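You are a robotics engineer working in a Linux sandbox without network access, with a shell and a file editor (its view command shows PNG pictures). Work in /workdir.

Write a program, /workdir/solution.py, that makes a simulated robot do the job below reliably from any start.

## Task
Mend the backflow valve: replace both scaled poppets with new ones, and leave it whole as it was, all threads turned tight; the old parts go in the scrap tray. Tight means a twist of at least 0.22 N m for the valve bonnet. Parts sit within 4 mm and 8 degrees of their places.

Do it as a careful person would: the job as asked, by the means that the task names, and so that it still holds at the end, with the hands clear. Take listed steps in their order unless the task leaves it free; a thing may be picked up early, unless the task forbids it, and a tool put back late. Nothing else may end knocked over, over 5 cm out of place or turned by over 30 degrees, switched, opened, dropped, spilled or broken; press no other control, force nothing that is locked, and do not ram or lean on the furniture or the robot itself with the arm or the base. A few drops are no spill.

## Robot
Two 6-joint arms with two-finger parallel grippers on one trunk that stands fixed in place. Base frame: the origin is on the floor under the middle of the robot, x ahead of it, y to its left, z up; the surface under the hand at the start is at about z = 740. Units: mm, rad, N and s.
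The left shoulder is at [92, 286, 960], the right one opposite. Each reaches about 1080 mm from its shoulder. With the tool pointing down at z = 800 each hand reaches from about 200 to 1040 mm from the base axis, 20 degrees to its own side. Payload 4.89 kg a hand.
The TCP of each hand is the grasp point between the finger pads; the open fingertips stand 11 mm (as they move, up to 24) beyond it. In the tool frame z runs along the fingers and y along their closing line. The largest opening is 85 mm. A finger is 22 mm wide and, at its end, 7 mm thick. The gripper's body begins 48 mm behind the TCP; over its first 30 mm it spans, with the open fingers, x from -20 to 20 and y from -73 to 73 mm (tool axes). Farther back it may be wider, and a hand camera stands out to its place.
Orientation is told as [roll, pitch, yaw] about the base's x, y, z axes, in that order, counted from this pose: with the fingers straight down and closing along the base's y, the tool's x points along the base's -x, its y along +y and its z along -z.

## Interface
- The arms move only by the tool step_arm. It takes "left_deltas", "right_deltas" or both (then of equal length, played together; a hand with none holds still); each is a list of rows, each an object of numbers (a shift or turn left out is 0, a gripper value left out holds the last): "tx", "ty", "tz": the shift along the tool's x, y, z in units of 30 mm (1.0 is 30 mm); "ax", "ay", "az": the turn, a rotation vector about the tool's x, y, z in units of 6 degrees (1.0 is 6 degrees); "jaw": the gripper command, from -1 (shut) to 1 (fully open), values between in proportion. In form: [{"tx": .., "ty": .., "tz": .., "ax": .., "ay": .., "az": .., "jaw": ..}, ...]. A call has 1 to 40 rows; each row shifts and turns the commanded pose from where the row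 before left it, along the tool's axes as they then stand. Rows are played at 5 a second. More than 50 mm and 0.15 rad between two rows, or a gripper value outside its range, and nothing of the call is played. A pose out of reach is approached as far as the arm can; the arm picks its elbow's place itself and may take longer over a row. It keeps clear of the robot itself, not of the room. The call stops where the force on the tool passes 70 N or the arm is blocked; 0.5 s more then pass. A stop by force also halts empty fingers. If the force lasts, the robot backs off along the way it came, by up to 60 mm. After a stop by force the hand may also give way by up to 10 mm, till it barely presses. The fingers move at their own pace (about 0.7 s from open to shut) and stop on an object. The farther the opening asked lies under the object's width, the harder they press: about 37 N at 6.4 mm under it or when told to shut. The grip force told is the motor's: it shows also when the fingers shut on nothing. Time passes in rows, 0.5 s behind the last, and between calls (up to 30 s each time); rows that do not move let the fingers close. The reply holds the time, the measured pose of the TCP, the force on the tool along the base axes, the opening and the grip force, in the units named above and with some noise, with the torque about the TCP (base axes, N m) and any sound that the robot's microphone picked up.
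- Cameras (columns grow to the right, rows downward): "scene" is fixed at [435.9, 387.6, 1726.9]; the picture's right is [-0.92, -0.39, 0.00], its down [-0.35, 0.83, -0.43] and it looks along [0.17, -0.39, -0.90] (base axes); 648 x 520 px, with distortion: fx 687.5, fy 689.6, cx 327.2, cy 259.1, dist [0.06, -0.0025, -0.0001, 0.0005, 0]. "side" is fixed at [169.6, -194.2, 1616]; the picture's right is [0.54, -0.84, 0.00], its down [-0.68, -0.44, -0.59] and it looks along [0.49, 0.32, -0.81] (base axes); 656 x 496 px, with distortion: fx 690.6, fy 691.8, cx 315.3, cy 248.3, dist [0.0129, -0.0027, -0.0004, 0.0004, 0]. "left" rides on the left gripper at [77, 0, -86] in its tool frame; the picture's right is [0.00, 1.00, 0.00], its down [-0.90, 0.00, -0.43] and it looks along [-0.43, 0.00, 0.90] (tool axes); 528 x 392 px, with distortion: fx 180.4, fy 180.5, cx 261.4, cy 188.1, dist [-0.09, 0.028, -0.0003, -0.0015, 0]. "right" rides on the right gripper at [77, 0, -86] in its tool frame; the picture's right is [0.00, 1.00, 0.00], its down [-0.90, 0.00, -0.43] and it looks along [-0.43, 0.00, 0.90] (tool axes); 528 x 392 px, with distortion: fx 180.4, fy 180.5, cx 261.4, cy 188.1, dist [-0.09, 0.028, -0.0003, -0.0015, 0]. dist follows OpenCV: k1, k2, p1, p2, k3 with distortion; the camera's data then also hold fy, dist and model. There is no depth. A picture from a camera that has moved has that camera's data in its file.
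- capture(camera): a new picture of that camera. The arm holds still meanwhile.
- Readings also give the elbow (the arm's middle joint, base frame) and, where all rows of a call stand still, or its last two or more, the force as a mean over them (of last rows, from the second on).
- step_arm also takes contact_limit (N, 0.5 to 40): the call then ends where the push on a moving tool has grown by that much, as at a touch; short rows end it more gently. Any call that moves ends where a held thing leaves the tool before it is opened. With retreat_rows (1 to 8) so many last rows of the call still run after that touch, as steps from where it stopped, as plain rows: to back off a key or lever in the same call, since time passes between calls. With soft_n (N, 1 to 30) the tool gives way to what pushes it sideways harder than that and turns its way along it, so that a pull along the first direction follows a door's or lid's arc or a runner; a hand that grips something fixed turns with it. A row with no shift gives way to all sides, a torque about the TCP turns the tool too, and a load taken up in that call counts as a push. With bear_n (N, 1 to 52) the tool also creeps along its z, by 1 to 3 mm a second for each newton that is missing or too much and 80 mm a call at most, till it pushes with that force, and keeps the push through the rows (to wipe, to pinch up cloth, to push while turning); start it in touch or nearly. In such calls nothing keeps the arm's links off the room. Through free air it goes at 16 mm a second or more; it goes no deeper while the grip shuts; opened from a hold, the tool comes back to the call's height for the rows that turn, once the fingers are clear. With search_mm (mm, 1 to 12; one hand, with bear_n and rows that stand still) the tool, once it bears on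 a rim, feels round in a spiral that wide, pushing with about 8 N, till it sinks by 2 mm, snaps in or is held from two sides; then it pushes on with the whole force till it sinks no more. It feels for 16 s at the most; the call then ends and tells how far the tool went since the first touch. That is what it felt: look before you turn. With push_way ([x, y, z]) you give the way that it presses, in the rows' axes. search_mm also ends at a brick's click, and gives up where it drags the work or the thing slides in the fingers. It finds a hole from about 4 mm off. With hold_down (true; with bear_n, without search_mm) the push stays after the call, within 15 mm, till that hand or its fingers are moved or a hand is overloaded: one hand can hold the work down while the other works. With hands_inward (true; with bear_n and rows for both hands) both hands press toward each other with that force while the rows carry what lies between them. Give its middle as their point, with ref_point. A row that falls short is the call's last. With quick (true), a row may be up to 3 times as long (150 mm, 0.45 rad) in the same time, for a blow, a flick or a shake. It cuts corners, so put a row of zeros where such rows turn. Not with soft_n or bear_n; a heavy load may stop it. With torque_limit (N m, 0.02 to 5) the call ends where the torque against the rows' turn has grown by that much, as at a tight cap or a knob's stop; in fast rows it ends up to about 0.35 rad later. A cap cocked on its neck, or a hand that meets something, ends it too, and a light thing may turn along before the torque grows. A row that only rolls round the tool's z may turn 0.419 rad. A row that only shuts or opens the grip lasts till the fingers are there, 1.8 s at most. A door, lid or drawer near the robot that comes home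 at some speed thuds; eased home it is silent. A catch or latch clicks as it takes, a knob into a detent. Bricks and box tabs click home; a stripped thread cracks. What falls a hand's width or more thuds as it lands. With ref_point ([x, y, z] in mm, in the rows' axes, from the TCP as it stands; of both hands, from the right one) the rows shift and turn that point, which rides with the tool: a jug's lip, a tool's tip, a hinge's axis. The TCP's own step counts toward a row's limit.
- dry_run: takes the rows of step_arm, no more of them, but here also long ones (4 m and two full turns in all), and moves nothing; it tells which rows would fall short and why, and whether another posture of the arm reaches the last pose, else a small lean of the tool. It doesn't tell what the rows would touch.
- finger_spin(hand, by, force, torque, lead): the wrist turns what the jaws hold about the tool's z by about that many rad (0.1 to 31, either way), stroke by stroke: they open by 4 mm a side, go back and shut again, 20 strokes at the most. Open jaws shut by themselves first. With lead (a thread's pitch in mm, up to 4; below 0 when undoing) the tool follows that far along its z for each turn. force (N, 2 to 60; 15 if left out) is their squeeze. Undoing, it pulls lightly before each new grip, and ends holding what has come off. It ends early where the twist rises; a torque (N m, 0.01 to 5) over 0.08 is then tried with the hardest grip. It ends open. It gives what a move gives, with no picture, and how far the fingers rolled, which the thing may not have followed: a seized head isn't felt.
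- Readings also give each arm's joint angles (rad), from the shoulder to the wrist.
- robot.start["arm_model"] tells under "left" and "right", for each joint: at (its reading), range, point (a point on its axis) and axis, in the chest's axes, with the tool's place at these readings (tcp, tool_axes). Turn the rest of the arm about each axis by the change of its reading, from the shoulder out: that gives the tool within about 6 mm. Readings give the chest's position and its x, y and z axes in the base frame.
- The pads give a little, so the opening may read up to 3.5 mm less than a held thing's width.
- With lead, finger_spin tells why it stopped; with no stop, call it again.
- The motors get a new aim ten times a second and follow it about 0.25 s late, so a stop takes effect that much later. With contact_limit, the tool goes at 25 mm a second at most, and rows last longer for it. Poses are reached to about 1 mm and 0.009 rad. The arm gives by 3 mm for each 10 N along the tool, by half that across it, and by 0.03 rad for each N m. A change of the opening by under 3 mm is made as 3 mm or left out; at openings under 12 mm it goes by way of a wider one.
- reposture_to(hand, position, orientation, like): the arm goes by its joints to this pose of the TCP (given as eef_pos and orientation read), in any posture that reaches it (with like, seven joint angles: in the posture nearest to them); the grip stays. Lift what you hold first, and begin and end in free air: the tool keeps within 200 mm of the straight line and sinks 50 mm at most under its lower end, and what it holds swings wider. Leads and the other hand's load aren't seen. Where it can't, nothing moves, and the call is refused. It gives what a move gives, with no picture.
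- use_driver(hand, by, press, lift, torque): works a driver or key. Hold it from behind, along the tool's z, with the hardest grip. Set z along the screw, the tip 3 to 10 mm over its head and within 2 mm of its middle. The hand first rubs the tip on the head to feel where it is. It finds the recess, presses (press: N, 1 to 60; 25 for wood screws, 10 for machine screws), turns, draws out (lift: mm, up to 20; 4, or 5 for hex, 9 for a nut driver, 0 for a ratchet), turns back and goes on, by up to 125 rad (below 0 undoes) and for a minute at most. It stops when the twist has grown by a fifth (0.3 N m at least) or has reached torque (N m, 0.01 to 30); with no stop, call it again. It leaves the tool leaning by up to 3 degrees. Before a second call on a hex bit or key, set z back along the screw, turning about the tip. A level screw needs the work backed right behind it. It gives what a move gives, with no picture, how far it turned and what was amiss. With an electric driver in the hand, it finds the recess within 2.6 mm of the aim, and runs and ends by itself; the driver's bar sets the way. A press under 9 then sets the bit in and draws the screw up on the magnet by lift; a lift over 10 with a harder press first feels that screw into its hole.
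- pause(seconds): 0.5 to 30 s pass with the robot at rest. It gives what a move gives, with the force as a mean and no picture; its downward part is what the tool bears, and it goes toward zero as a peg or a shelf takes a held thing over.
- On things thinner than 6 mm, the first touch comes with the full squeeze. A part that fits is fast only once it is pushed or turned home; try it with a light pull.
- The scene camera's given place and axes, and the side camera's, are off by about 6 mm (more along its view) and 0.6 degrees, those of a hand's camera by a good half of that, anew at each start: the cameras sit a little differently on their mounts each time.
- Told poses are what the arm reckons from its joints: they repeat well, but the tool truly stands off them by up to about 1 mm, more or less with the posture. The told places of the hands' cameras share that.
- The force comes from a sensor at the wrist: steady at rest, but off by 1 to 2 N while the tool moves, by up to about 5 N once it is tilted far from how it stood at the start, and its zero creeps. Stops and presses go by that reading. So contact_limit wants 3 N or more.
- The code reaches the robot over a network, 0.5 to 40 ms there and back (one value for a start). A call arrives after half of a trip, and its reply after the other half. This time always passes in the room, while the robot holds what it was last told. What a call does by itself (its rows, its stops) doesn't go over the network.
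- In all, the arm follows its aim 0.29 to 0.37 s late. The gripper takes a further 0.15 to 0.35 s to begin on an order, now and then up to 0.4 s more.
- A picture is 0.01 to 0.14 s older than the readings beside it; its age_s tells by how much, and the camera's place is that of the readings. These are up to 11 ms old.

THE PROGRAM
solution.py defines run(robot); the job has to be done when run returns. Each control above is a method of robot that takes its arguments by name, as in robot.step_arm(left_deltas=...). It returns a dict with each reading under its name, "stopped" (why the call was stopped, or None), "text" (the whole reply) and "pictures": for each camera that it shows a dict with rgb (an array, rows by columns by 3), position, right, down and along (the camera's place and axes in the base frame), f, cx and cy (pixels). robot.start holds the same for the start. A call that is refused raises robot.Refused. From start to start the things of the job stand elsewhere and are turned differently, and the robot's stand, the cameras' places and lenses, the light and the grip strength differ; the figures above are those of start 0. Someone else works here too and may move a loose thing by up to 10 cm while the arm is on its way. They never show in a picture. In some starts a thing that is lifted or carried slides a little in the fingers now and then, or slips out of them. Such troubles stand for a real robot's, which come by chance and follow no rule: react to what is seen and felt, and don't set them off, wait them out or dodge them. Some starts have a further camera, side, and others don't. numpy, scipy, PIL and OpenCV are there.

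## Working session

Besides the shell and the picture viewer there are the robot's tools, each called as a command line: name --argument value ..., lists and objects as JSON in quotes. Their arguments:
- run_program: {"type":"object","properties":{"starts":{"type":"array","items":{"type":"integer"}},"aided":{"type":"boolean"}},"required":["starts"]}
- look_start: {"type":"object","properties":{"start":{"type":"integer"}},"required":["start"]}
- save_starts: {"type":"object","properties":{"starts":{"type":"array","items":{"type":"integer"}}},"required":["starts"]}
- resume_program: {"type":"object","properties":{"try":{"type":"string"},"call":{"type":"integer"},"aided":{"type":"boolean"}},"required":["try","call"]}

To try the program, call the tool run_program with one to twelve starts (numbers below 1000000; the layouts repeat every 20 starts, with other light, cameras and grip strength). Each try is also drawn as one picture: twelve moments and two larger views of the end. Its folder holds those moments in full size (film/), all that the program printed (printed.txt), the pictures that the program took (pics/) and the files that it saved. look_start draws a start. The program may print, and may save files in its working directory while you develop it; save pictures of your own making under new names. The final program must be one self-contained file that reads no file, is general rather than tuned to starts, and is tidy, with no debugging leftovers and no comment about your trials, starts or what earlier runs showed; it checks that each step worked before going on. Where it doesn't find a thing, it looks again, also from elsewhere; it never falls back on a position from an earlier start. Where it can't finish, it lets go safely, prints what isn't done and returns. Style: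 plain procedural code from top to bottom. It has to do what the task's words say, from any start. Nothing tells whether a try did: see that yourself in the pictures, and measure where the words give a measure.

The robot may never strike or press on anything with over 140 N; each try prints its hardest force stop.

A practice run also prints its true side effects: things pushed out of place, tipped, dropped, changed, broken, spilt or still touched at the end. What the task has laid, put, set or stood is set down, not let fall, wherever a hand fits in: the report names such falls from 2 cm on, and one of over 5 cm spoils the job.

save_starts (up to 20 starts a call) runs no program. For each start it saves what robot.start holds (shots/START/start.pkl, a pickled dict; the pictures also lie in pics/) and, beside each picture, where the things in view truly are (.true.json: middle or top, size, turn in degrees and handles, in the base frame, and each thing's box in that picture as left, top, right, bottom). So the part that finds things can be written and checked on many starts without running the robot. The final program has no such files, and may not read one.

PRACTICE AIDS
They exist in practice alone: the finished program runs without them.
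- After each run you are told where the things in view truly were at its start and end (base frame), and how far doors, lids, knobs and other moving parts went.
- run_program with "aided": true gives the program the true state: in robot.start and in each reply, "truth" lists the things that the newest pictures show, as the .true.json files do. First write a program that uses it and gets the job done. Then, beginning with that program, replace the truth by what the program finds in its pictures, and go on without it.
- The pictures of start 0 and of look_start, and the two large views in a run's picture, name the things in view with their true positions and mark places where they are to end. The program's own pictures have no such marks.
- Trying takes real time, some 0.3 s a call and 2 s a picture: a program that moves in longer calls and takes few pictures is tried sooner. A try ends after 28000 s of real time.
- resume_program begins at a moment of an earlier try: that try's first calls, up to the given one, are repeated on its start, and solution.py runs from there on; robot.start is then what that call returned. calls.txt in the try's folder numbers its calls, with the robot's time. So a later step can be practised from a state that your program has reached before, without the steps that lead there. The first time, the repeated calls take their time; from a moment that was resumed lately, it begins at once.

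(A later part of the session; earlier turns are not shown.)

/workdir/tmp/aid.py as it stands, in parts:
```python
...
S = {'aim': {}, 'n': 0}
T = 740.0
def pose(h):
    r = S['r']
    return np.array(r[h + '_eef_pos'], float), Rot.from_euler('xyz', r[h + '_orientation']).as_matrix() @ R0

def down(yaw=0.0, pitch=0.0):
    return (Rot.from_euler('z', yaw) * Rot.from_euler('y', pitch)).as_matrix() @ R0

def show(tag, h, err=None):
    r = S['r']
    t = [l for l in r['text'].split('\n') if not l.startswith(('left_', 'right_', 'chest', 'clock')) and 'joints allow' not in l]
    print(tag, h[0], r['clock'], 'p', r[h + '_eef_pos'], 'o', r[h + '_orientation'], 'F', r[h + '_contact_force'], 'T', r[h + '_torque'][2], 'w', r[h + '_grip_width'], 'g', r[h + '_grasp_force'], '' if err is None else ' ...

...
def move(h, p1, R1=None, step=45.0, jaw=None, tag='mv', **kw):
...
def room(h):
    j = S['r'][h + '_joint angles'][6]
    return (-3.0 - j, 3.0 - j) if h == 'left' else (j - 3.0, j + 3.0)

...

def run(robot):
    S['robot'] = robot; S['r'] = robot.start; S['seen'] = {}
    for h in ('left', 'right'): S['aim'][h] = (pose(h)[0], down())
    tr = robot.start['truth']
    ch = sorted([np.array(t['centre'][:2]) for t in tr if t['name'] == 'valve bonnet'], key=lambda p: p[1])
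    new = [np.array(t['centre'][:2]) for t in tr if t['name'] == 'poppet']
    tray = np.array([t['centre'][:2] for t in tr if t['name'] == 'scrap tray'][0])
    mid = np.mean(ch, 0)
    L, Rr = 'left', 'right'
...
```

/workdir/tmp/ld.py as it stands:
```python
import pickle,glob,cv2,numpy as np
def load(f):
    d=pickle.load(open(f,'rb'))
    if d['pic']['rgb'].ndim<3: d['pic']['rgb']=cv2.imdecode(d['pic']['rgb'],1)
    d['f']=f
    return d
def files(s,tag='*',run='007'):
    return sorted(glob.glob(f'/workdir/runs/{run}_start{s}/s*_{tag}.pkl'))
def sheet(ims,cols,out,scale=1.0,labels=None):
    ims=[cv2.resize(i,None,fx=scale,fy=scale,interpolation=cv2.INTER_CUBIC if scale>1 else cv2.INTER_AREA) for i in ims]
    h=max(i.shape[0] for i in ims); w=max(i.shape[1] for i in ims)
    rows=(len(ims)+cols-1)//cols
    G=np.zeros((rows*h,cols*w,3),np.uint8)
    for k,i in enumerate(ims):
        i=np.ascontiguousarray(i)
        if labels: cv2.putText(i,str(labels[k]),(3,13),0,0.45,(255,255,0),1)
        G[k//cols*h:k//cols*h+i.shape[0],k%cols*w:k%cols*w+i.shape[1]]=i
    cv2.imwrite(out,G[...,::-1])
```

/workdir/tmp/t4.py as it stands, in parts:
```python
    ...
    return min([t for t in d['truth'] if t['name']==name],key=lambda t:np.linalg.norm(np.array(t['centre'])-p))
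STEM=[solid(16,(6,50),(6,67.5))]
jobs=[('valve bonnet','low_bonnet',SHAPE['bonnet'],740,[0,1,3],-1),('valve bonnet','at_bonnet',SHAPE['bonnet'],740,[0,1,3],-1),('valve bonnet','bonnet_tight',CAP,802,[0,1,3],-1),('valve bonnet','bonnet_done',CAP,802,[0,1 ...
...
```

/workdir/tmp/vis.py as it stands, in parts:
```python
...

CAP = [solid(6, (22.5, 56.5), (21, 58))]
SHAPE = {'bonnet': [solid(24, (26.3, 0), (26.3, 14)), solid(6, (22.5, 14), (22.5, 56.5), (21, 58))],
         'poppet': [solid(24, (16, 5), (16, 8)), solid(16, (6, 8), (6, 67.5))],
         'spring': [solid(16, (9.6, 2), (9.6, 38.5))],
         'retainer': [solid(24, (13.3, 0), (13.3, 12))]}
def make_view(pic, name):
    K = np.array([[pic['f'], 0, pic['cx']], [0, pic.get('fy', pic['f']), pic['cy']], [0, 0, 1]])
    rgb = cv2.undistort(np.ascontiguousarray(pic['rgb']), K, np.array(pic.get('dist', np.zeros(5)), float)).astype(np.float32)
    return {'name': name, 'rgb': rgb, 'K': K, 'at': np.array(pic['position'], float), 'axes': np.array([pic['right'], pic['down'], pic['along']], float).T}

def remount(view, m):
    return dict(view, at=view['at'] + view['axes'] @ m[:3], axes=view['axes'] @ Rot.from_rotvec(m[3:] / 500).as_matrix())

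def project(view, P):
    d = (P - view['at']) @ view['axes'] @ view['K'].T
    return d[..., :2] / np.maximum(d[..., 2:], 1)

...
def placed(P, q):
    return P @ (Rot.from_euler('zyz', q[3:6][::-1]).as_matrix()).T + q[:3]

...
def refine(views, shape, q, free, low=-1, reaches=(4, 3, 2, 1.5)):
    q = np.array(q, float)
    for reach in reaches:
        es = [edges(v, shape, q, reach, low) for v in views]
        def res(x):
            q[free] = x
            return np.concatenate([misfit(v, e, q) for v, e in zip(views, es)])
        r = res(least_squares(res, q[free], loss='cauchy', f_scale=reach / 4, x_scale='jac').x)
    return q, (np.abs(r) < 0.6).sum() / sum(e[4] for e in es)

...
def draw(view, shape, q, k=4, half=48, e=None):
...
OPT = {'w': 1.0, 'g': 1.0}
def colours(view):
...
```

```bash
cd /workdir/tmp; sed -i "s/CAP = \[solid(6, (22.5, 56.5), (21, 58))\]/CAP = [solid(6, (22.5, 55.4), (21.1, 56.9))]/; s/(22.5, 14), (22.5, 56.5), (21, 58))/(22.5, 14), (22.5, 55.4), (21.1, 56.9))/; s/(6, 8), (6, 67.5)/(6.1, 8), (6.1, 66.5)/; s/(16, 5), (16, 8)/(16, 6), (16, 8)/; s/(9.6, 2), (9.6, 38.5)/(9.6, 1.5), (9.6, 37.5)/" vis.py; sed -i 's/(6,67.5)/(6,66)/' t4.py
cat > t5.py <<'E'
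from ld import *; from vis import *
np.set_printoptions(precision=2,suppress=True,linewidth=160)
cal=pickle.load(open('cal.pkl','rb'))
OPT['w']=0.5; OPT['g']=1.6
R=[]
for tag,sh,z in (('low_bonnet',SHAPE['bonnet'],740),('bonnet_tight',CAP,802)):
  for s in range(1,13):
    for f in files(s,tag):
        d=load(f); p=np.array(d['state'][d['cam']+'_eef_pos'])
        t=min([t for t in d['truth'] if t['name']=='valve bonnet'],key=lambda t:np.linalg.norm(np.array(t['centre'])-p))
        v=colours(remount(make_view(d['pic'],'x'),cal[s,d['cam']][0]))
        q0=np.array([*t['centre'][:2],z,np.radians(t['yaw']+90),0,0.])
        q,fr=refine([v],sh,q0,[0,1,3])
        R.append((fr,np.degrees(q[3]-q0[3]),s,tag,draw(v,sh,q,half=38,k=5)))
R.sort(key=lambda r:-abs(r[1]))
print([np.round(r[:3],2).tolist() for r in R[:8]], np.std([r[1] for r in R]))
sheet([r[4] for r in R[:4]],4,'g.png')
E
python t5.py
```

```text
[[0.54, 3.06, 3.0], [0.73, -2.54, 3.0], [0.73, -1.72, 11.0], [0.74, -1.66, 3.0], [0.81, -1.18, 11.0], [0.78, -1.14, 10.0], [0.83, -1.06, 11.0], [0.96, 0.66, 4.0]] 0.7878187652917654
```

View /workdir/tmp/g.png

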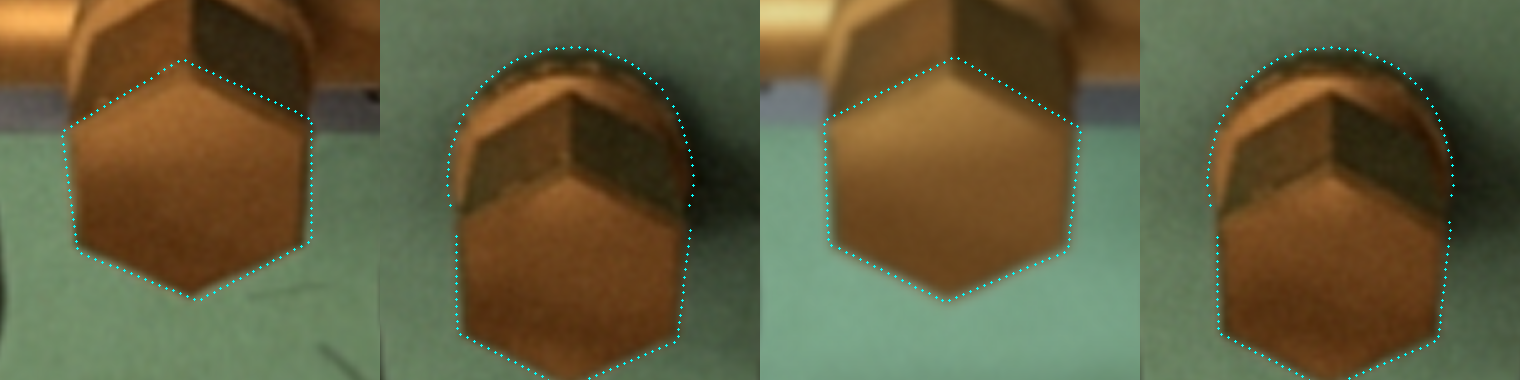

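```bash
cd /workdir/tmp; python t4.py 0.4 2 > o1 & cd /workdir/tmp; sed "s/loss='cauchy', f_scale=reach \/ 4, x_scale='jac').x)/loss='soft_l1', f_scale=0.6, x_scale='jac').x)/" vis.py > vis2.py; sed 's/from vis import/from vis2 import/' t4.py > t4b.py; python t4b.py 0.4 2 > o2; wait; sleep 3; cat o1; echo; cat o2
```

```text
low_bonnet     23 mean [-0.04 -0.03  0.67] sd [0.32 0.43 1.  ] max [0.73 1.01 2.55] fit [0.64 0.9 ]
at_bonnet      23 mean [0.12 0.04 0.03] sd [0.45 0.5  1.29] max [0.85 0.9  4.66] fit [0.42 0.84]
bonnet_tight   24 mean [-0.08 -0.03  0.42] sd [0.32 0.34 0.68] max [0.62 0.68 2.38] fit [0.67 0.96]
bonnet_done    21 mean [-0.06  0.04  0.27] sd [0.35 0.38 0.69] max [0.82 0.82 2.14] fit [0.58 0.95]
low_poppet     24 mean [ 0.   -0.24  1.72] sd [0.57 0.48 0.  ] max [1.03 0.85 0.  ] fit [0.88 0.96]
at_poppet      24 mean [-0.13 -0.05  1.72] sd [0.66 0.51 0.  ] max [1.52 0.93 0.  ] fit [0.68 0.85]
stem           48 mean [-0.04 -0.37  1.72] sd [0.54 0.45 0.  ] max [1.29 0.95 0.  ] fit [0.5  0.81]
low_spring     24 mean [-0.31  0.09  1.72] sd [0.48 0.3  0.  ] max [0.97 0.53 0.  ] fit [0.67 0.77]
at_spring      24 mean [-0.24  0.14  1.72] sd [0.54 0.49 0.  ] max [1.25 0.91 0.  ] fit [0.55 0.66]
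low_retainer   23 mean [-0.12 -0.2   1.72] sd [0.47 0.32 0.  ] max [0.92 0.79 0.  ] fit [0.66 0.91]
at_retainer    24 mean [-0.24 -0.15  1.72] sd [0.4  0.34 0.  ] max [0.79 0.98 0.  ] fit [0.57 0.8 ]

low_bonnet     23 mean [ 0.01 -0.04  0.48] sd [0.33 0.43 0.68] max [0.71 0.97 2.4 ] fit [0.69 0.91]
at_bonnet      23 mean [0.06 0.02 0.42] sd [0.48 0.48 1.  ] max [0.9 0.9 3.1] fit [0.48 0.86]
bonnet_tight   24 mean [-0.02 -0.04  0.17] sd [0.33 0.34 0.3 ] max [0.6  0.7  0.93] fit [0.57 0.96]
bonnet_done    21 mean [-0.01  0.    0.17] sd [0.39 0.37 0.3 ] max [0.82 0.74 0.95] fit [0.64 0.95]
low_poppet     24 mean [-0.02 -0.25  1.72] sd [0.57 0.49 0.  ] max [1.12 0.85 0.  ] fit [0.88 0.96]
at_poppet      24 mean [-0.17 -0.05  1.72] sd [0.63 0.5  0.  ] max [1.22 0.94 0.  ] fit [0.67 0.84]
stem           48 mean [-0.09 -0.46  1.72] sd [0.53 0.47 0.  ] max [1.21 0.94 0.  ] fit [0.56 0.81]
low_spring     24 mean [-0.37  0.1   1.72] sd [0.66 0.3  0.  ] max [2.45 0.58 0.  ] fit [0.61 0.79]
at_spring      24 mean [-0.23  0.08  1.72] sd [0.5  0.44 0.  ] max [1.13 0.85 0.  ] fit [0.55 0.64]
low_retainer   23 mean [-0.11 -0.26  1.72] sd [0.48 0.32 0.  ] max [0.97 0.87 0.  ] fit [0.7  0.91]
at_retainer    24 mean [-0.21 -0.18  1.72] sd [0.45 0.33 0.  ] max [0.79 0.95 0.  ] fit [0.38 0.86]
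```

```bash
cd /workdir/tmp; cat > t6.py <<'E'
from ld import *; from vis import *
cal=pickle.load(open('cal.pkl','rb'))
names={'valve bonnet':'bonnet','poppet':'poppet','scaled poppet':'poppet','valve spring':'spring','spring retainer':'retainer'}
col={'valve bonnet':(255,140,0),'poppet':(255,255,255),'scaled poppet':(255,0,255),'valve spring':(0,255,255),'spring retainer':(60,90,255)}
H={k:np.zeros((2,300,400)) for k in list(names)+['tray','plate']}
def add(k,v,m):
    t=v['tint'][m>0]; L=np.log(v['rgb'].sum(2)+10); L=(L-np.median(L[v['mat']]))[m>0]
    H[k][0]+=np.histogram2d(-t[:,1],t[:,0],[300,400],[[-1.5,1.5],[-0.6,2.4]])[0]
    H[k][1]+=np.histogram2d(-L,t[:,0],[300,400],[[-1,2],[-0.6,2.4]])[0]
for s in range(1,13):
    for f in files(s,'high_*')+files(s,'lift_poppet')[:2]:
        d=load(f); v=colours(remount(make_view(d['pic'],'x'),cal[s,d['cam']][0]))
        p=np.array(d['state'][d['cam']+'_eef_pos'])
        for t in d['truth']:
            if t['name'] in names and (t['foot_top_z'][0]<746 or 'lift' in f and t['name']=='scaled poppet' and t['foot_top_z'][0]>850):
                q=np.array([*t['centre'][:2],t['foot_top_z'][0],np.radians(t['yaw']+90),0,0]); m=np.zeros((392,528),np.uint8)
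                for P in SHAPE[names[t['name']]]: cv2.fillConvexPoly(m,cv2.convexHull(project(v,placed(P,q)).round().astype(np.int32)),1)
                m[200:]=0; m[:4]=0; m=cv2.erode(m,np.ones((3,3)))
                add(t['name'],v,m)
    d=load(files(s,'tray')[0]); v=colours(remount(make_view(d['pic'],'x'),cal[s,d['cam']][0])); m=np.zeros((392,528),np.uint8); m[98:165,222:300]=1; add('tray',v,m)
ims=[]
for k in list(names)+['tray']:
    r=[]
    for j in (0,1):
        im=cv2.applyColorMap((np.log1p(H[k][j])/np.log1p(H[k][j].max())*255).astype(np.uint8),cv2.COLORMAP_INFERNO)[...,::-1].copy()
        for x in (0,0.5,1,1.5): im[:,int((x+0.6)*400/3)]=90
        for y in range(0,300,50): im[y]=90
        im[150 if j==0 else 100]=200
        r.append(im[:,:330] if j==0 else im[:250,:330])
    ims.append(np.vstack(r))
sheet(ims,6,'g.png',0.8,list(names)+['tray'])
E
python t6.py
```

```text
(no output)
```

View /workdir/tmp/g.png

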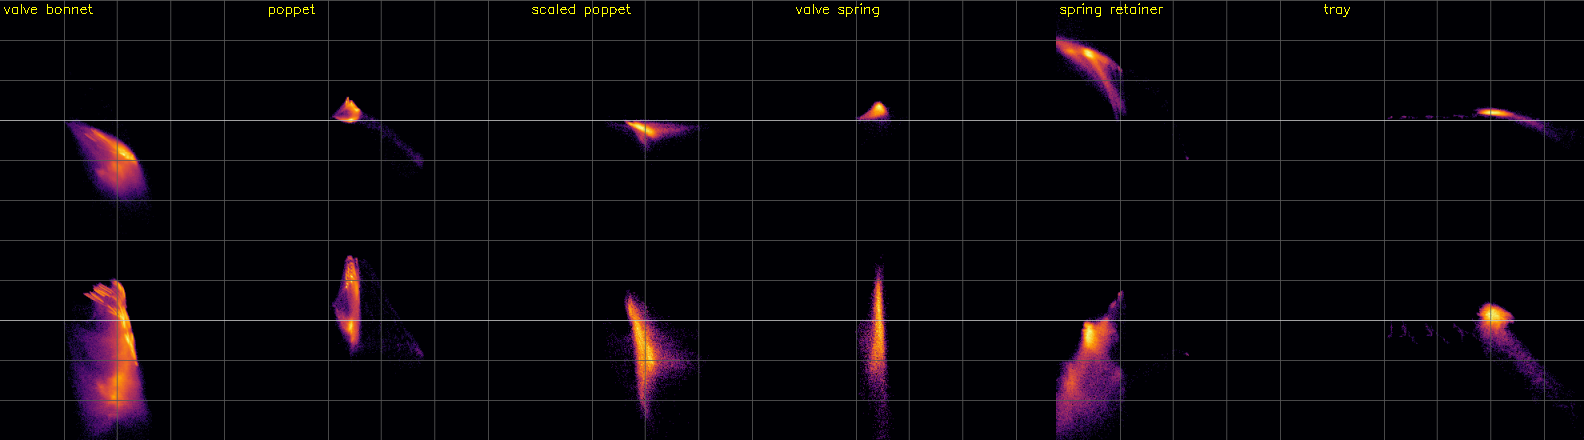

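```bash
cd /workdir; python - <<'E'
s=open('tmp/aid.py').read()
s=s[:s.index('def run(robot):')]+'''
def rows_to(h, p1, R1):
    p, R = S['aim'][h]
    t = R.T @ (np.array(p1) - p) / 30; w = Rot.from_matrix(R.T @ R1).as_rotvec() / np.radians(6)
    return [dict(zip(('tx', 'ty', 'tz', 'ax', 'ay', 'az'), map(float, np.r_[t, w])))]

def run(robot):
    S['robot'] = robot; S['r'] = robot.start; S['seen'] = {}
    for h in ('left', 'right'): S['aim'][h] = (pose(h)[0], down())
    h = 'left'
    move('right', [430, -520, 1050]); move(h, [460, 100, 928], jaw=39)
    r = robot.dry_run(left_deltas=rows_to(h, [460, 100, 770], down(1.57, 0.96))); print(r)
    r = robot.dry_run(left_deltas=rows_to(h, [1060, -300, 770], down(0, 0.96))); print(r)
    for xy in ((400, -100), (400, 100), (400, 300), (520, -100), (520, 100), (520, 300), (630, -100), (630, 100)):
        out = ''
        for yaw, pitch in ((-2, .96), (-1.57, .96), (-.8, .96), (0, .96), (.8, .96), (1.57, .96), (2, .96), (0, -.75)):
            r = robot.dry_run(left_deltas=rows_to(h, [*xy, 928], down(yaw, pitch)) + [dict(zip(('tx', 'ty', 'tz'), map(float, down(yaw, pitch).T @ [0, 0, -160 / 30])))])
            out += 'X' if 'short' in r['text'] and 'no row' not in r['text'].lower() else '.'
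        print(xy, out, r['text'][:60])
    for yaw, pitch in ((0, -0.75), (0, -1.0), (-1.57, 0.96)):
        move(h, [460, 100, 928], down(yaw)); move(h, [460, 100, 928], down(yaw, pitch)); move(h, [460, 100, 810], down(yaw, pitch))
        move(h, [460, 100, 750], down(yaw, pitch), step=4, contact_limit=4, tag='dn')
        robot.capture(camera='side'); robot.capture(camera='scene')
        move(h, [460, 100, 928], down(yaw, pitch))
'''
open('solution.py','w').write(s)
E
```

```text
(no output)
```

run_program --starts '[2]'

```text
start 2: the program ran to its end; ended at 35 s after 89 calls; force stops 0; side effects: none; picture: runs/008_start2/film.png
truly, at the start (base frame, mm): poppet middle [533.0, -177.0, 774.0], turned 153.0 degrees; poppet middle [625.0, -188.0, 774.0], turned -70.0 degrees; valve bonnet middle [695.0, 64.0, 831.0], turned -90.0 degrees; valve bonnet middle [695.0, -14.0, 831.0], turned -90.0 degrees; scrap top [735.0, 325.0, 744.0], turned -90.0 degrees; scrap tray middle [735.0, 325.0, 752.0], turned -90.0 degrees
truly, at the end (base frame, mm): poppet middle [533.0, -177.0, 774.0], turned 153.0 degrees; poppet middle [625.0, -188.0, 774.0], turned -70.0 degrees; valve bonnet middle [695.0, 64.0, 831.0], turned -90.0 degrees; valve bonnet middle [695.0, -14.0, 831.0], turned -90.0 degrees; scrap top [735.0, 325.0, 744.0], turned -90.0 degrees; scrap tray middle [735.0, 325.0, 752.0], turned -90.0 degrees
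e last pose from here)', 'pictures': {}}
(400, -100) ........ every row is in reach
(400, 100) ........ every row is in reach
(400, 300) ......XX left hand would fall short: row 1, 2 (row 1: the arm would m
(520, -100) ..X..... every row is in reach
(520, 100) ........ every row is in reach
(520, 300) ........ every row is in reach
(630, -100) .XXX.... every row is in reach
(630, 100) ........ every row is in reach
mv l 5.8 p [460.8, 100.3, 928.2] o [0.0, 0.002, 0.0] F [0.3, 0.6, -0.2] T 0.0 w 39.0 g 0.1 e [0.8 0.3 0.2] | 
mv l 7.5 p [460.1, 100.5, 928.6] o [0.0, -0.749, -0.002] F [0.3, 1.7, 2.2] T -0.16 w 39.0 g 0.0 e [0.1 0.5 0.6] | 
mv l 9.1 p [460.2, 100.3, 810.1] o [0.002, -0.751, -0.003] F [-0.4, 0.6, 2.8] T -0.06 w 39.0 g 0.0 e [0.2 0.3 0.1] | 
dn l 12.5 p [459.9, 100.2, 763.9] o [0.002, -0.751, -0.003] F [-0.2, 0.6, 2.9] T -0.05 w 39.0 g 0.0 e [-0.1  0.2 13.9] | stopped in row 14 (left hand): touch; .. the row's line, as far along as the tool got
mv l 14.3 p [458.9, 99.9, 928.2] o [0.003, -0.749, -0.003] F [-0.5, 1.0, 2.0] T -0.15 w 39.0 g 0.2 e [-1.1 -0.1  0.2] | 
mv l 16.1 p [459.2, 99.5, 928.7] o [0.002, -0.002, 0.0] F [0.2, 0.5, 0.2] T -0.01 w 39.0 g 0.1 e [-0.8 -0.5  0.7] | 
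mv l 18.3 p [459.6, 100.3, 928.6] o [-0.005, -0.997, 0.003] F [-0.2, 1.3, 2.9] T -0.17 w 39.0 g 0.0 e [-0.4  0.3  0.6] | 
mv l 19.9 p [459.8, 99.9, 810.4] o [-0.002, -0.998, 0.0] F [0.0, 1.0, 3.9] T -0.12 w 39.0 g 0.0 e [-0.2 -0.1  0.4] | 
dn l 21.8 p [459.7, 99.9, 789.8] o [-0.002, -0.997, 0.0] F [-0.5, 1.4, 3.2] T -0.18 w 39.0 g 0.1 e [-0.3 -0.1 39.8] | left hand out of reach, approached as far as the arm can: row 7 (row 7: the arm would meet the robot's body; short by 4.0 mm and 0.0 rad)
mv l 23.6 p [459.2, 99.7, 928.5] o [0.002, -1.007, -0.003] F [-0.2, 1.2, 2.6] T -0.17 w 39.0 g 0.1 e [-0.8 -0.3  0.5] | 
mv l 26.8 p [458.8, 99.6, 928.6] o [0.0, -0.002, -1.569] F [0.2, 0.0, 0.1] T 0.0 w 39.0 g 0.1 e [-1.2 -0.4  0.6] | 
mv l 28.8 p [459.0, 99.8, 928.6] o [0.011, 0.96, -1.562] F [-0.1, -0.6, 0.4] T 0.0 w 39.0 g 0.1 e [-1.  -0.2  0.6] | 
mv l 30.3 p [460.0, 99.6, 809.7] o [0.007, 0.96, -1.562] F [0.3, -0.4, 0.4] T 0.06 w 39.0 g 0.1 e [ 0.  -0.4 -0.3] | 
dn l 33.6 p [459.8, 99.4, 762.1] o [0.005, 0.962, -1.564] F [0.4, -0.4, 1.7] T 0.06 w 39.0 g 0.0 e [-0.2 -0.6 12.1] | stopped in row 14 (left hand): touch; .. the row's line, as far along as the tool got
mv l 35.4 p [459.5, 100.0, 928.1] o [0.007, 0.96, -1.562] F [0.6, -0.7, -0.1] T 0.06 w 39.0 g 0.0 e [-0.5  0.   0.1] |
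```

```bash
cd /workdir; head -c 1500 runs/008_start2/printed.txt; echo; ls runs/008_start2/pics; cd tmp; python - <<'E'
from ld import *
fs=sorted(glob.glob('../runs/008_start2/pics/*.png'))[-6:]
sheet([cv2.imread(f)[...,::-1] for f in fs],3,'g.png',0.8,[f.split('/')[-1] for f in fs])
E
```

```text
mv r 2.4 p [429.7, -519.6, 1049.5] o [0.001, 0.0, 0.0] F [0.6, -0.1, -0.2] T 0.02 w 85.1 g 0.1 e [-0.3  0.4 -0.5] | 
mv l 4.8 p [460.6, 100.2, 928.3] o [0.0, 0.002, 0.0] F [0.3, 0.4, -0.1] T 0.01 w 39.0 g 0.1 e [0.6 0.2 0.3] | 
{'stopped': None, 'text': 'every row is in reach', 'every row is in reach': '', 'pictures': {}}
{'stopped': None, 'text': 'left hand would fall short: row 1 (row 1: joint 3 at its end (1 is at the shoulder); short by 418.0 mm and 0.541 rad; no clear posture reaches the last pose from here)', 'left hand would fall short': 'row 1 (row 1: joint 3 at its end (1 is at the shoulder); short by 418.0 mm and 0.541 rad; no clear posture reaches the last pose from here)', 'pictures': {}}
(400, -100) ........ every row is in reach
(400, 100) ........ every row is in reach
(400, 300) ......XX left hand would fall short: row 1, 2 (row 1: the arm would m
(520, -100) ..X..... every row is in reach
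(520, 100) ........ every row is in reach
(520, 300) ........ every row is in reach
(630, -100) .XXX.... every row is in reach
(630, 100) ........ every row is in reach
mv l 5.8 p [460.8, 100.3, 928.2] o [0.0, 0.002, 0.0] F [0.3, 0.6, -0.2] T 0.0 w 39.0 g 0.1 e [0.8 0.3 0.2] | 
mv l 7.5 p [460.1, 100.5, 928.6] o [0.0, -0.749, -0.002] F [0.3, 1.7, 2.2] T -0.16 w 39.0 g 0.0 e [0.1 0.5 0.6] | 
mv l 9.1 p [460.2, 100.3, 810.1] o [0.002, -0.751, -0.003] F [-0.4, 0.6, 2.8] T -0.06 w 39.0 g 0.0 e [0.2 0.3 0.1] | 
dn l 12.5 p [459.9, 100.2, 763.9] o [0.002, -0.751, -0.003] F [-0.2, 
000_left.json
000_left.png
000_right.json
000_right.png
000_scene.json
000_scene.png
000_side.json
000_side.png
075_side.json
075_side.png
076_scene.json
076_scene.png
083_side.json
083_side.png
084_scene.json
084_scene.png
091_side.json
091_side.png
092_scene.json
092_scene.png
```

View /workdir/tmp/g.png

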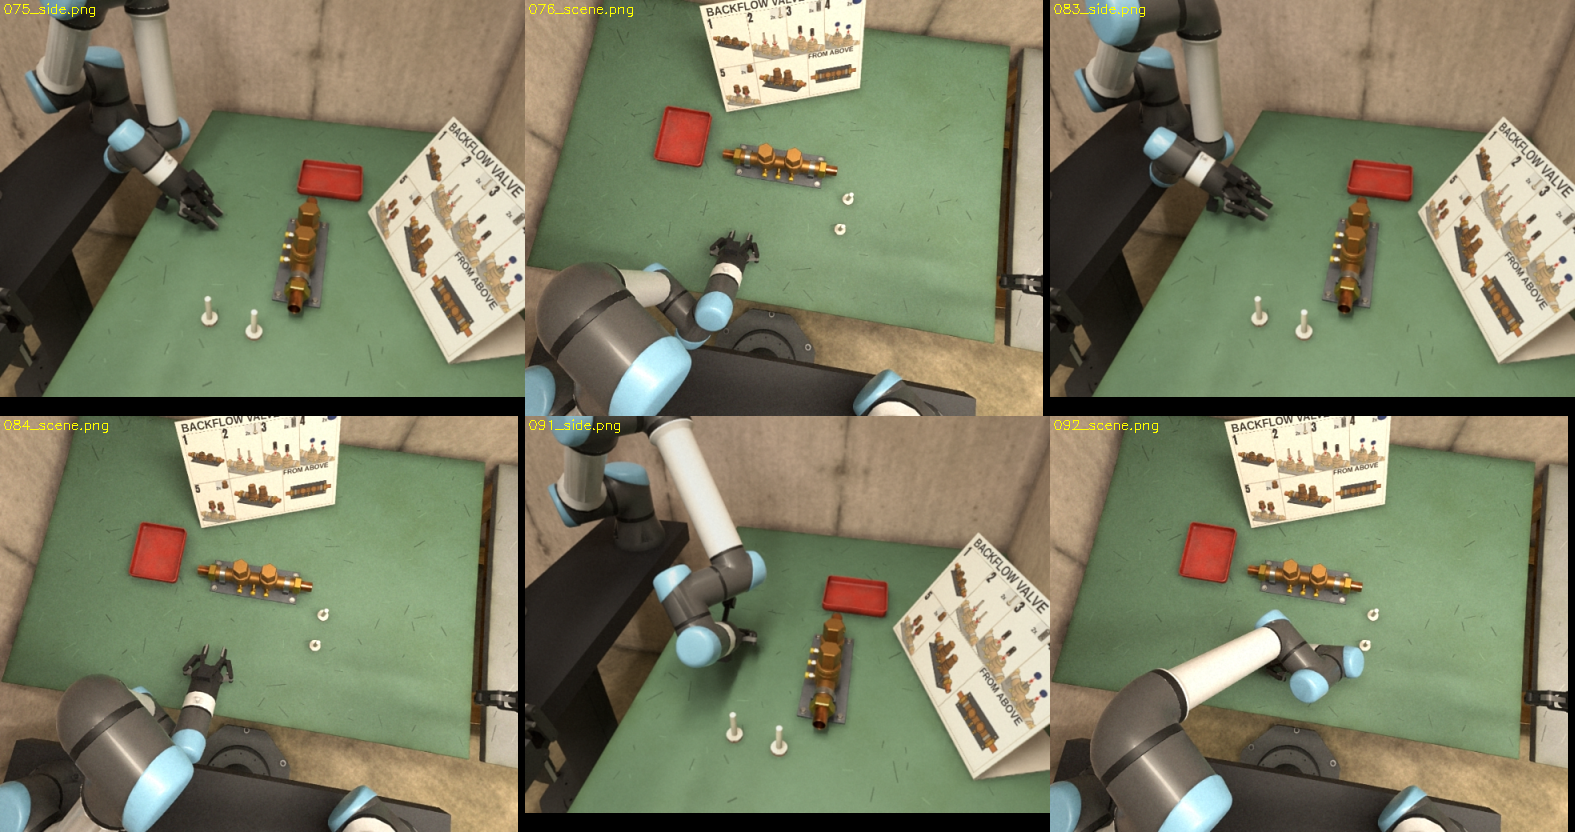

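```bash
cd /workdir; cat > tmp/main.py <<'E'
"""Mend the backflow valve: open both chambers, scrap the scaled poppets, fit new ones, close it tight.

Lengths are in mm, angles in rad. A part's pose q is [x, y, z of its foot, azimuth, tilt, spin].
"""
import cv2
import numpy as np
from scipy.ndimage import gaussian_filter1d
from scipy.optimize import least_squares
from scipy.spatial.transform import Rotation as Rot

TABLE = 740.0
CARRY = TABLE + 188             # a held part clears the valve
HIGH = TABLE + 310              # the fingers clear the leaflet
SIDE = {'left': 1, 'right': -1}
CELL = 4.0
MAP_X, MAP_Y = np.meshgrid(np.arange(100, 1100, CELL), np.arange(-750, 750, CELL), indexing='ij')
FLAT = np.pi / 3                # from one flat of the bonnet's hexagon to the next
PITCH = 2.0
TIGHT = 0.35                    # N m, well over the 0.22 asked for

# Colours as ranges of log(red / green) and log(blue / green), counted from the mat's.
BRASS = (0.05, 1.1, -2.0, -0.12)
WHITE = (0.07, 0.4, -0.06, 0.36)
BROWN = (0.28, 0.85, -0.4, 0.05)
BLUE = (-2.0, 0.15, 0.3, 3.0)
RED = (0.8, 3.0, -0.3, 0.4)

S = {}


class Trouble(Exception):
    """A step went wrong in a way that another attempt may mend."""


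class Unfinished(Exception):
    """The job cannot go on."""


def solid(sides, *rings):
    """Corners of a convex solid about z, from its rings (radius, height)."""
    a = np.arange(sides) * 2 * np.pi / sides
    return np.vstack([np.c_[r * np.cos(a), r * np.sin(a), np.full(sides, z)] for r, z in rings])


CAP = [solid(6, (22.5, 55.4), (21.1, 56.9))]
STEM = [solid(16, (6, 50), (6, 66))]
POPPET = [solid(24, (16, 6), (16, 8)), solid(16, (6.1, 8), (6.1, 66.5))]

# hold: TCP over the foot; width: between the pads; seat, entry: the foot's height over the table
# when the part is home and just before it goes in; lying: its tilt and its grasp place on its side.
KINDS = {
    'bonnet': dict(shape=[solid(24, (26.3, 0), (26.3, 14)), solid(6, (22.5, 14), (22.5, 55.4), (21.1, 56.9))],
                   colour=BRASS, height=58, hold=50, width=39, opening=56, seat=68, entry=128, lying=(1.70, 38)),
    'retainer': dict(shape=[solid(24, (13.3, 0), (13.3, 12))],
                     colour=BLUE, height=12, hold=25, width=26.5, opening=45, seat=92, entry=119, lying=(1.57, 6)),
    'spring': dict(shape=[solid(16, (9.6, 1.5), (9.6, 37.2))],
                   colour=WHITE, height=40, hold=48, width=20.4, opening=40, seat=52, entry=119, lying=(1.57, 24)),
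    'old poppet': dict(shape=POPPET,
                       colour=BROWN, height=68, hold=66, width=12, opening=35, seat=44, entry=80, lying=(1.73, 42)),
    'new poppet': dict(shape=POPPET,
                       colour=WHITE, height=68, hold=66, width=12, opening=35, seat=44, entry=80, lying=(1.73, 42)),
}


# ---------------------------------------------------------------- moving the arms

def wrap(angle, period=2 * np.pi):
    return (angle + period / 2) % period - period / 2


def down(yaw=0.0, lean=0.0):
    """Fingers down and turned by yaw; a positive lean raises the camera's side."""
    return Rot.from_euler('yz', [lean, yaw]).as_matrix() @ np.diag([-1.0, 1.0, -1.0])


def pose(hand):
    now = S['now']
    return np.array(now[hand + '_eef_pos'], float), Rot.from_euler('xyz', now[hand + '_orientation']).as_matrix() @ down()


def yaw_of(hand):
    """The hand's yaw, counted through the wrist's whole range."""
    joints = S['now'][hand + '_joint angles']
    rough = SIDE[hand] * (joints[6] - joints[0])
    return rough + wrap(S['now'][hand + '_orientation'][2] - rough)


def wrist_room(hand):
    """How far the wrist can still yaw, either way."""
    turned = SIDE[hand] * S['now'][hand + '_joint angles'][6]
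    return -3.0 - turned, 3.0 - turned


def row(shift, turn):
    return dict(zip(('tx', 'ty', 'tz', 'ax', 'ay', 'az'), map(float, np.r_[shift / 30, turn / np.radians(6)])))


def play(hand, rows, p1, R1, follow=0.0, **options):
    """Run rows that end at p1, R1; keep track of the commanded pose and of what the hand holds."""
    p0 = S['aim'][hand][0]
    for first in range(0, len(rows), 40):
        S['now'] = S['robot'].step_arm(**{hand + '_deltas': rows[first:first + 40]}, **options)
        if S['now']['stopped']:
            break
    stopped = S['now']['stopped'] or ''
    p, R = pose(hand)
    skew = Rot.from_matrix(R @ R1.T).as_rotvec()
    S['wanted'][hand] = R1
    if stopped and 'contact_limit' in options and 'line' in stopped:
        way = (p1 - p0) / np.linalg.norm(p1 - p0)
        S['aim'][hand] = p0 + way * ((p - p0) @ way), R1
    elif stopped or np.linalg.norm(p - p1) > 4 or np.linalg.norm(skew) > 0.03:
        S['aim'][hand] = p, R
    else:
        S['aim'][hand] = p1 + follow * (p - p1), Rot.from_rotvec(0.6 * follow * skew).as_matrix() @ R1
    held = S['held']
    if held and held['hand'] == hand and ('left the tool' in stopped or S['now'][hand + '_grip_width'] < held['width'] - 9):
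        lose(hand)
    if stopped and not options:
        raise Trouble('the arm was stopped: ' + stopped)
    return bool(stopped)


def lose(hand):
    part, S['held'] = S['held']['part'], None
    xy = pose(hand)[0][:2]
    part['in valve'] = np.linalg.norm(xy - S['chambers'][hand][part['chamber']]) < 20
    part['q'] = upright(xy)
    S['now'] = S['robot'].pause(seconds=3)
    raise Trouble('the %s slipped out of the fingers' % part['kind'])


def move(hand, p1, R1=None, opening=None, touch=None):
    """Go straight to a pose; with touch, go gently and tell whether something was met."""
    p0, R0 = S['aim'][hand]
    p1 = np.array(p1, float)
    R1 = S['wanted'][hand] if R1 is None else R1
    turn = Rot.from_matrix(R0.T @ R1).as_rotvec()
    length = np.linalg.norm(p1 - p0)
    n = max(1, int(np.ceil(max(length / (4 if touch else 45), np.linalg.norm(turn) / 0.14))))
    s = np.linspace(0, 1, n + 1)
    if length / n > 10:
        s = np.r_[s[:-1], 1 - 0.3 / n, 1 - 0.05 / n, 1]
    rows = [row((R0 @ Rot.from_rotvec(turn * a).as_matrix()).T @ (p1 - p0) * (b - a), turn * (b - a))
            for a, b in zip(s, s[1:])]
    if opening is not None:
        rows[0]['jaw'] = opening / 42.5 - 1
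    if touch:
        return play(hand, rows, p1, R1, contact_limit=touch)
    return play(hand, rows, p1, R1, follow=0.25)


def twist(hand, angle, rise=0.0, per_row=0.41, **options):
    """Yaw the upright hand about its own axis."""
    p, R = S['aim'][hand]
    n = max(1, int(np.ceil(abs(angle) / per_row)))
    rows = [row(np.array([0, 0, -rise / n]), np.array([0, 0, -angle / n]))] * n
    yaw = Rot.from_matrix(R @ down()).as_euler('xyz')[2] + angle
    stopped = play(hand, rows, p + [0, 0, rise], Rot.from_euler('z', angle).as_matrix() @ R, **options)
    S['wanted'][hand] = down(yaw_of(hand) if stopped else yaw)
    return stopped


def jaws(hand, opening):
    S['now'] = S['robot'].step_arm(**{hand + '_deltas': [{'jaw': opening / 42.5 - 1}]})
    return S['now'][hand + '_grip_width']


def rise(hand, z=CARRY):
    """Go straight up, then set the hand upright."""
    p = S['aim'][hand][0]
    if p[2] < z - 3:
        move(hand, [p[0], p[1], z])
    if S['wanted'][hand][2, 2] > -0.99:
        move(hand, S['aim'][hand][0], down(yaw_of(hand)))


def travel(hand, xy, z=CARRY, yaw=0.0, opening=None):
    """Bring the upright hand to a place, over everything on the way, with the other hand at rest."""
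    if S['working'] not in (None, hand):
        rest(S['working'])
    S['working'] = hand
    path = np.linspace(S['aim'][hand][0][:2], xy, 40)
    near = cv2.dilate((heights() > 200).astype(np.uint8), np.ones((21, 21)))
    level = HIGH if at_cells(near, path).any() else CARRY
    rise(hand, level)
    if abs(yaw - yaw_of(hand)) > 0.7:
        twist(hand, np.clip(yaw - yaw_of(hand), *wrist_room(hand)))
    move(hand, [*xy, max(z, level)], down(yaw), opening)
    if z < level:
        move(hand, [*xy, z], down(yaw))


def rest(hand):
    S['working'] = None
    rise(hand)
    if abs(yaw_of(hand)) > 0.7:
        twist(hand, -yaw_of(hand))
    p = S['aim'][hand][0]
    move(hand, [p[0] - 20, p[1], max(p[2], TABLE + 260)], down())
    move(hand, [430, 520 * SIDE[hand], HIGH], down())
    S['working'] = None


def hand_for(xy):
    """The left hand, unless the place is far to the right."""
    return 'left' if xy[1] > -170 and (xy[1] > 0 or np.hypot(xy[0] - 92, xy[1] - 286) < 770) else 'right'


def in_reach(hand, *poses):
    p0, R0 = S['aim'][hand]
    rows = []
    for p, R in poses:
        rows.append(row(R0.T @ (np.array(p) - p0), Rot.from_matrix(R0.T @ R).as_rotvec()))
        p0, R0 = np.array(p), R
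    return 'every row is in reach' in S['robot'].dry_run(**{hand + '_deltas': rows})['text']


# ---------------------------------------------------------------- pictures and the map of the table

def remount(view, m):
    """Shift the camera by m[:3] and turn it by m[3:] / 500, both in its own axes."""
    return dict(view, at=view['at'] + view['axes'] @ m[:3], axes=view['axes'] @ Rot.from_rotvec(m[3:] / 500).as_matrix())


def project(view, points):
    d = (points - view['at']) @ view['axes'] @ view['K'].T
    return np.clip(d[..., :2] / np.maximum(d[..., 2:], 1), -3000, 3000)


def ground(view, pixels, z):
    """Where the rays of these pixels meet the level z."""
    pixels = np.asarray(pixels, float)
    d = np.concatenate([pixels, np.ones(pixels.shape[:-1] + (1,))], -1) @ np.linalg.inv(view['K']).T @ view['axes'].T
    return view['at'] + d * (z - view['at'][2]) / np.minimum(d[..., 2:], -1e-3)


def from_above(view, image, z=TABLE, x=MAP_X, y=MAP_Y):
    """The image laid onto the level z."""
    u = project(view, np.stack([x, y, np.full(x.shape, z)], -1)).astype(np.float32)
    return cv2.remap(image.astype(np.float32), u[..., 0], u[..., 1], cv2.INTER_LINEAR)


def silhouette(view, solids):
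    mask = np.zeros(view['rgb'].shape[:2], np.uint8)
    for points in solids:
        cv2.fillConvexPoly(mask, cv2.convexHull(np.round(project(view, points) * 8).astype(np.int32)), 1, shift=3)
    return mask > 0


def grow(mask, pixels):
    return cv2.dilate(mask.astype(np.uint8), np.ones((2 * pixels + 1,) * 2)) > 0


def coloured(view, colour):
    red, blue = view['tint'][..., 0], view['tint'][..., 1]
    return (red > colour[0]) & (red < colour[1]) & (blue > colour[2]) & (blue < colour[3]) & view['seen'] & ~view['mat']


def look(camera):
    """Take a picture, straighten it, tell mat from things, and bring the map up to date."""
    picture = S['robot'].capture(camera=camera)['pictures'][camera]
    K = np.array([[picture['f'], 0, picture['cx']], [0, picture.get('fy', picture['f']), picture['cy']], [0, 0, 1]])
    rgb = cv2.undistort(np.ascontiguousarray(picture['rgb']), K, np.array(picture.get('dist', np.zeros(5)), float))
    view = dict(camera=camera, rgb=rgb.astype(np.float32), K=K, at=np.array(picture['position'], float),
                axes=np.array([picture['right'], picture['down'], picture['along']], float).T)
    view = remount(view, S['mount'].get(camera, np.zeros(6)))
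    logs = np.log(cv2.GaussianBlur(view['rgb'], (0, 0), 0.6) + 4)
    tint = logs[..., [0, 2]] - logs[..., [1]]
    green = (tint[..., 0] < -0.08) & (tint[..., 1] < 0) & (logs[..., 1] > 4)
    if green.mean() < 0.01:
        raise Trouble('the %s camera does not see the mat' % camera)
    view['tint'] = tint - np.median(tint[green], axis=0)
    view['mat'] = (np.linalg.norm(view['tint'], axis=2) < 0.11) & (logs[..., 1] > 3.7)
    mat = np.exp(np.median(logs[green], axis=0))
    shade = (view['rgb'] @ mat / (mat @ mat))[..., None] * mat
    view['ink'] = (2 * (view['rgb'] - 0.6 * shade)).astype(np.float32)     # shadows count for less than colours
    view['seen'] = ~grow(rgb.max(2) == 0, 1) if camera not in SIDE else np.ones(green.shape, bool)
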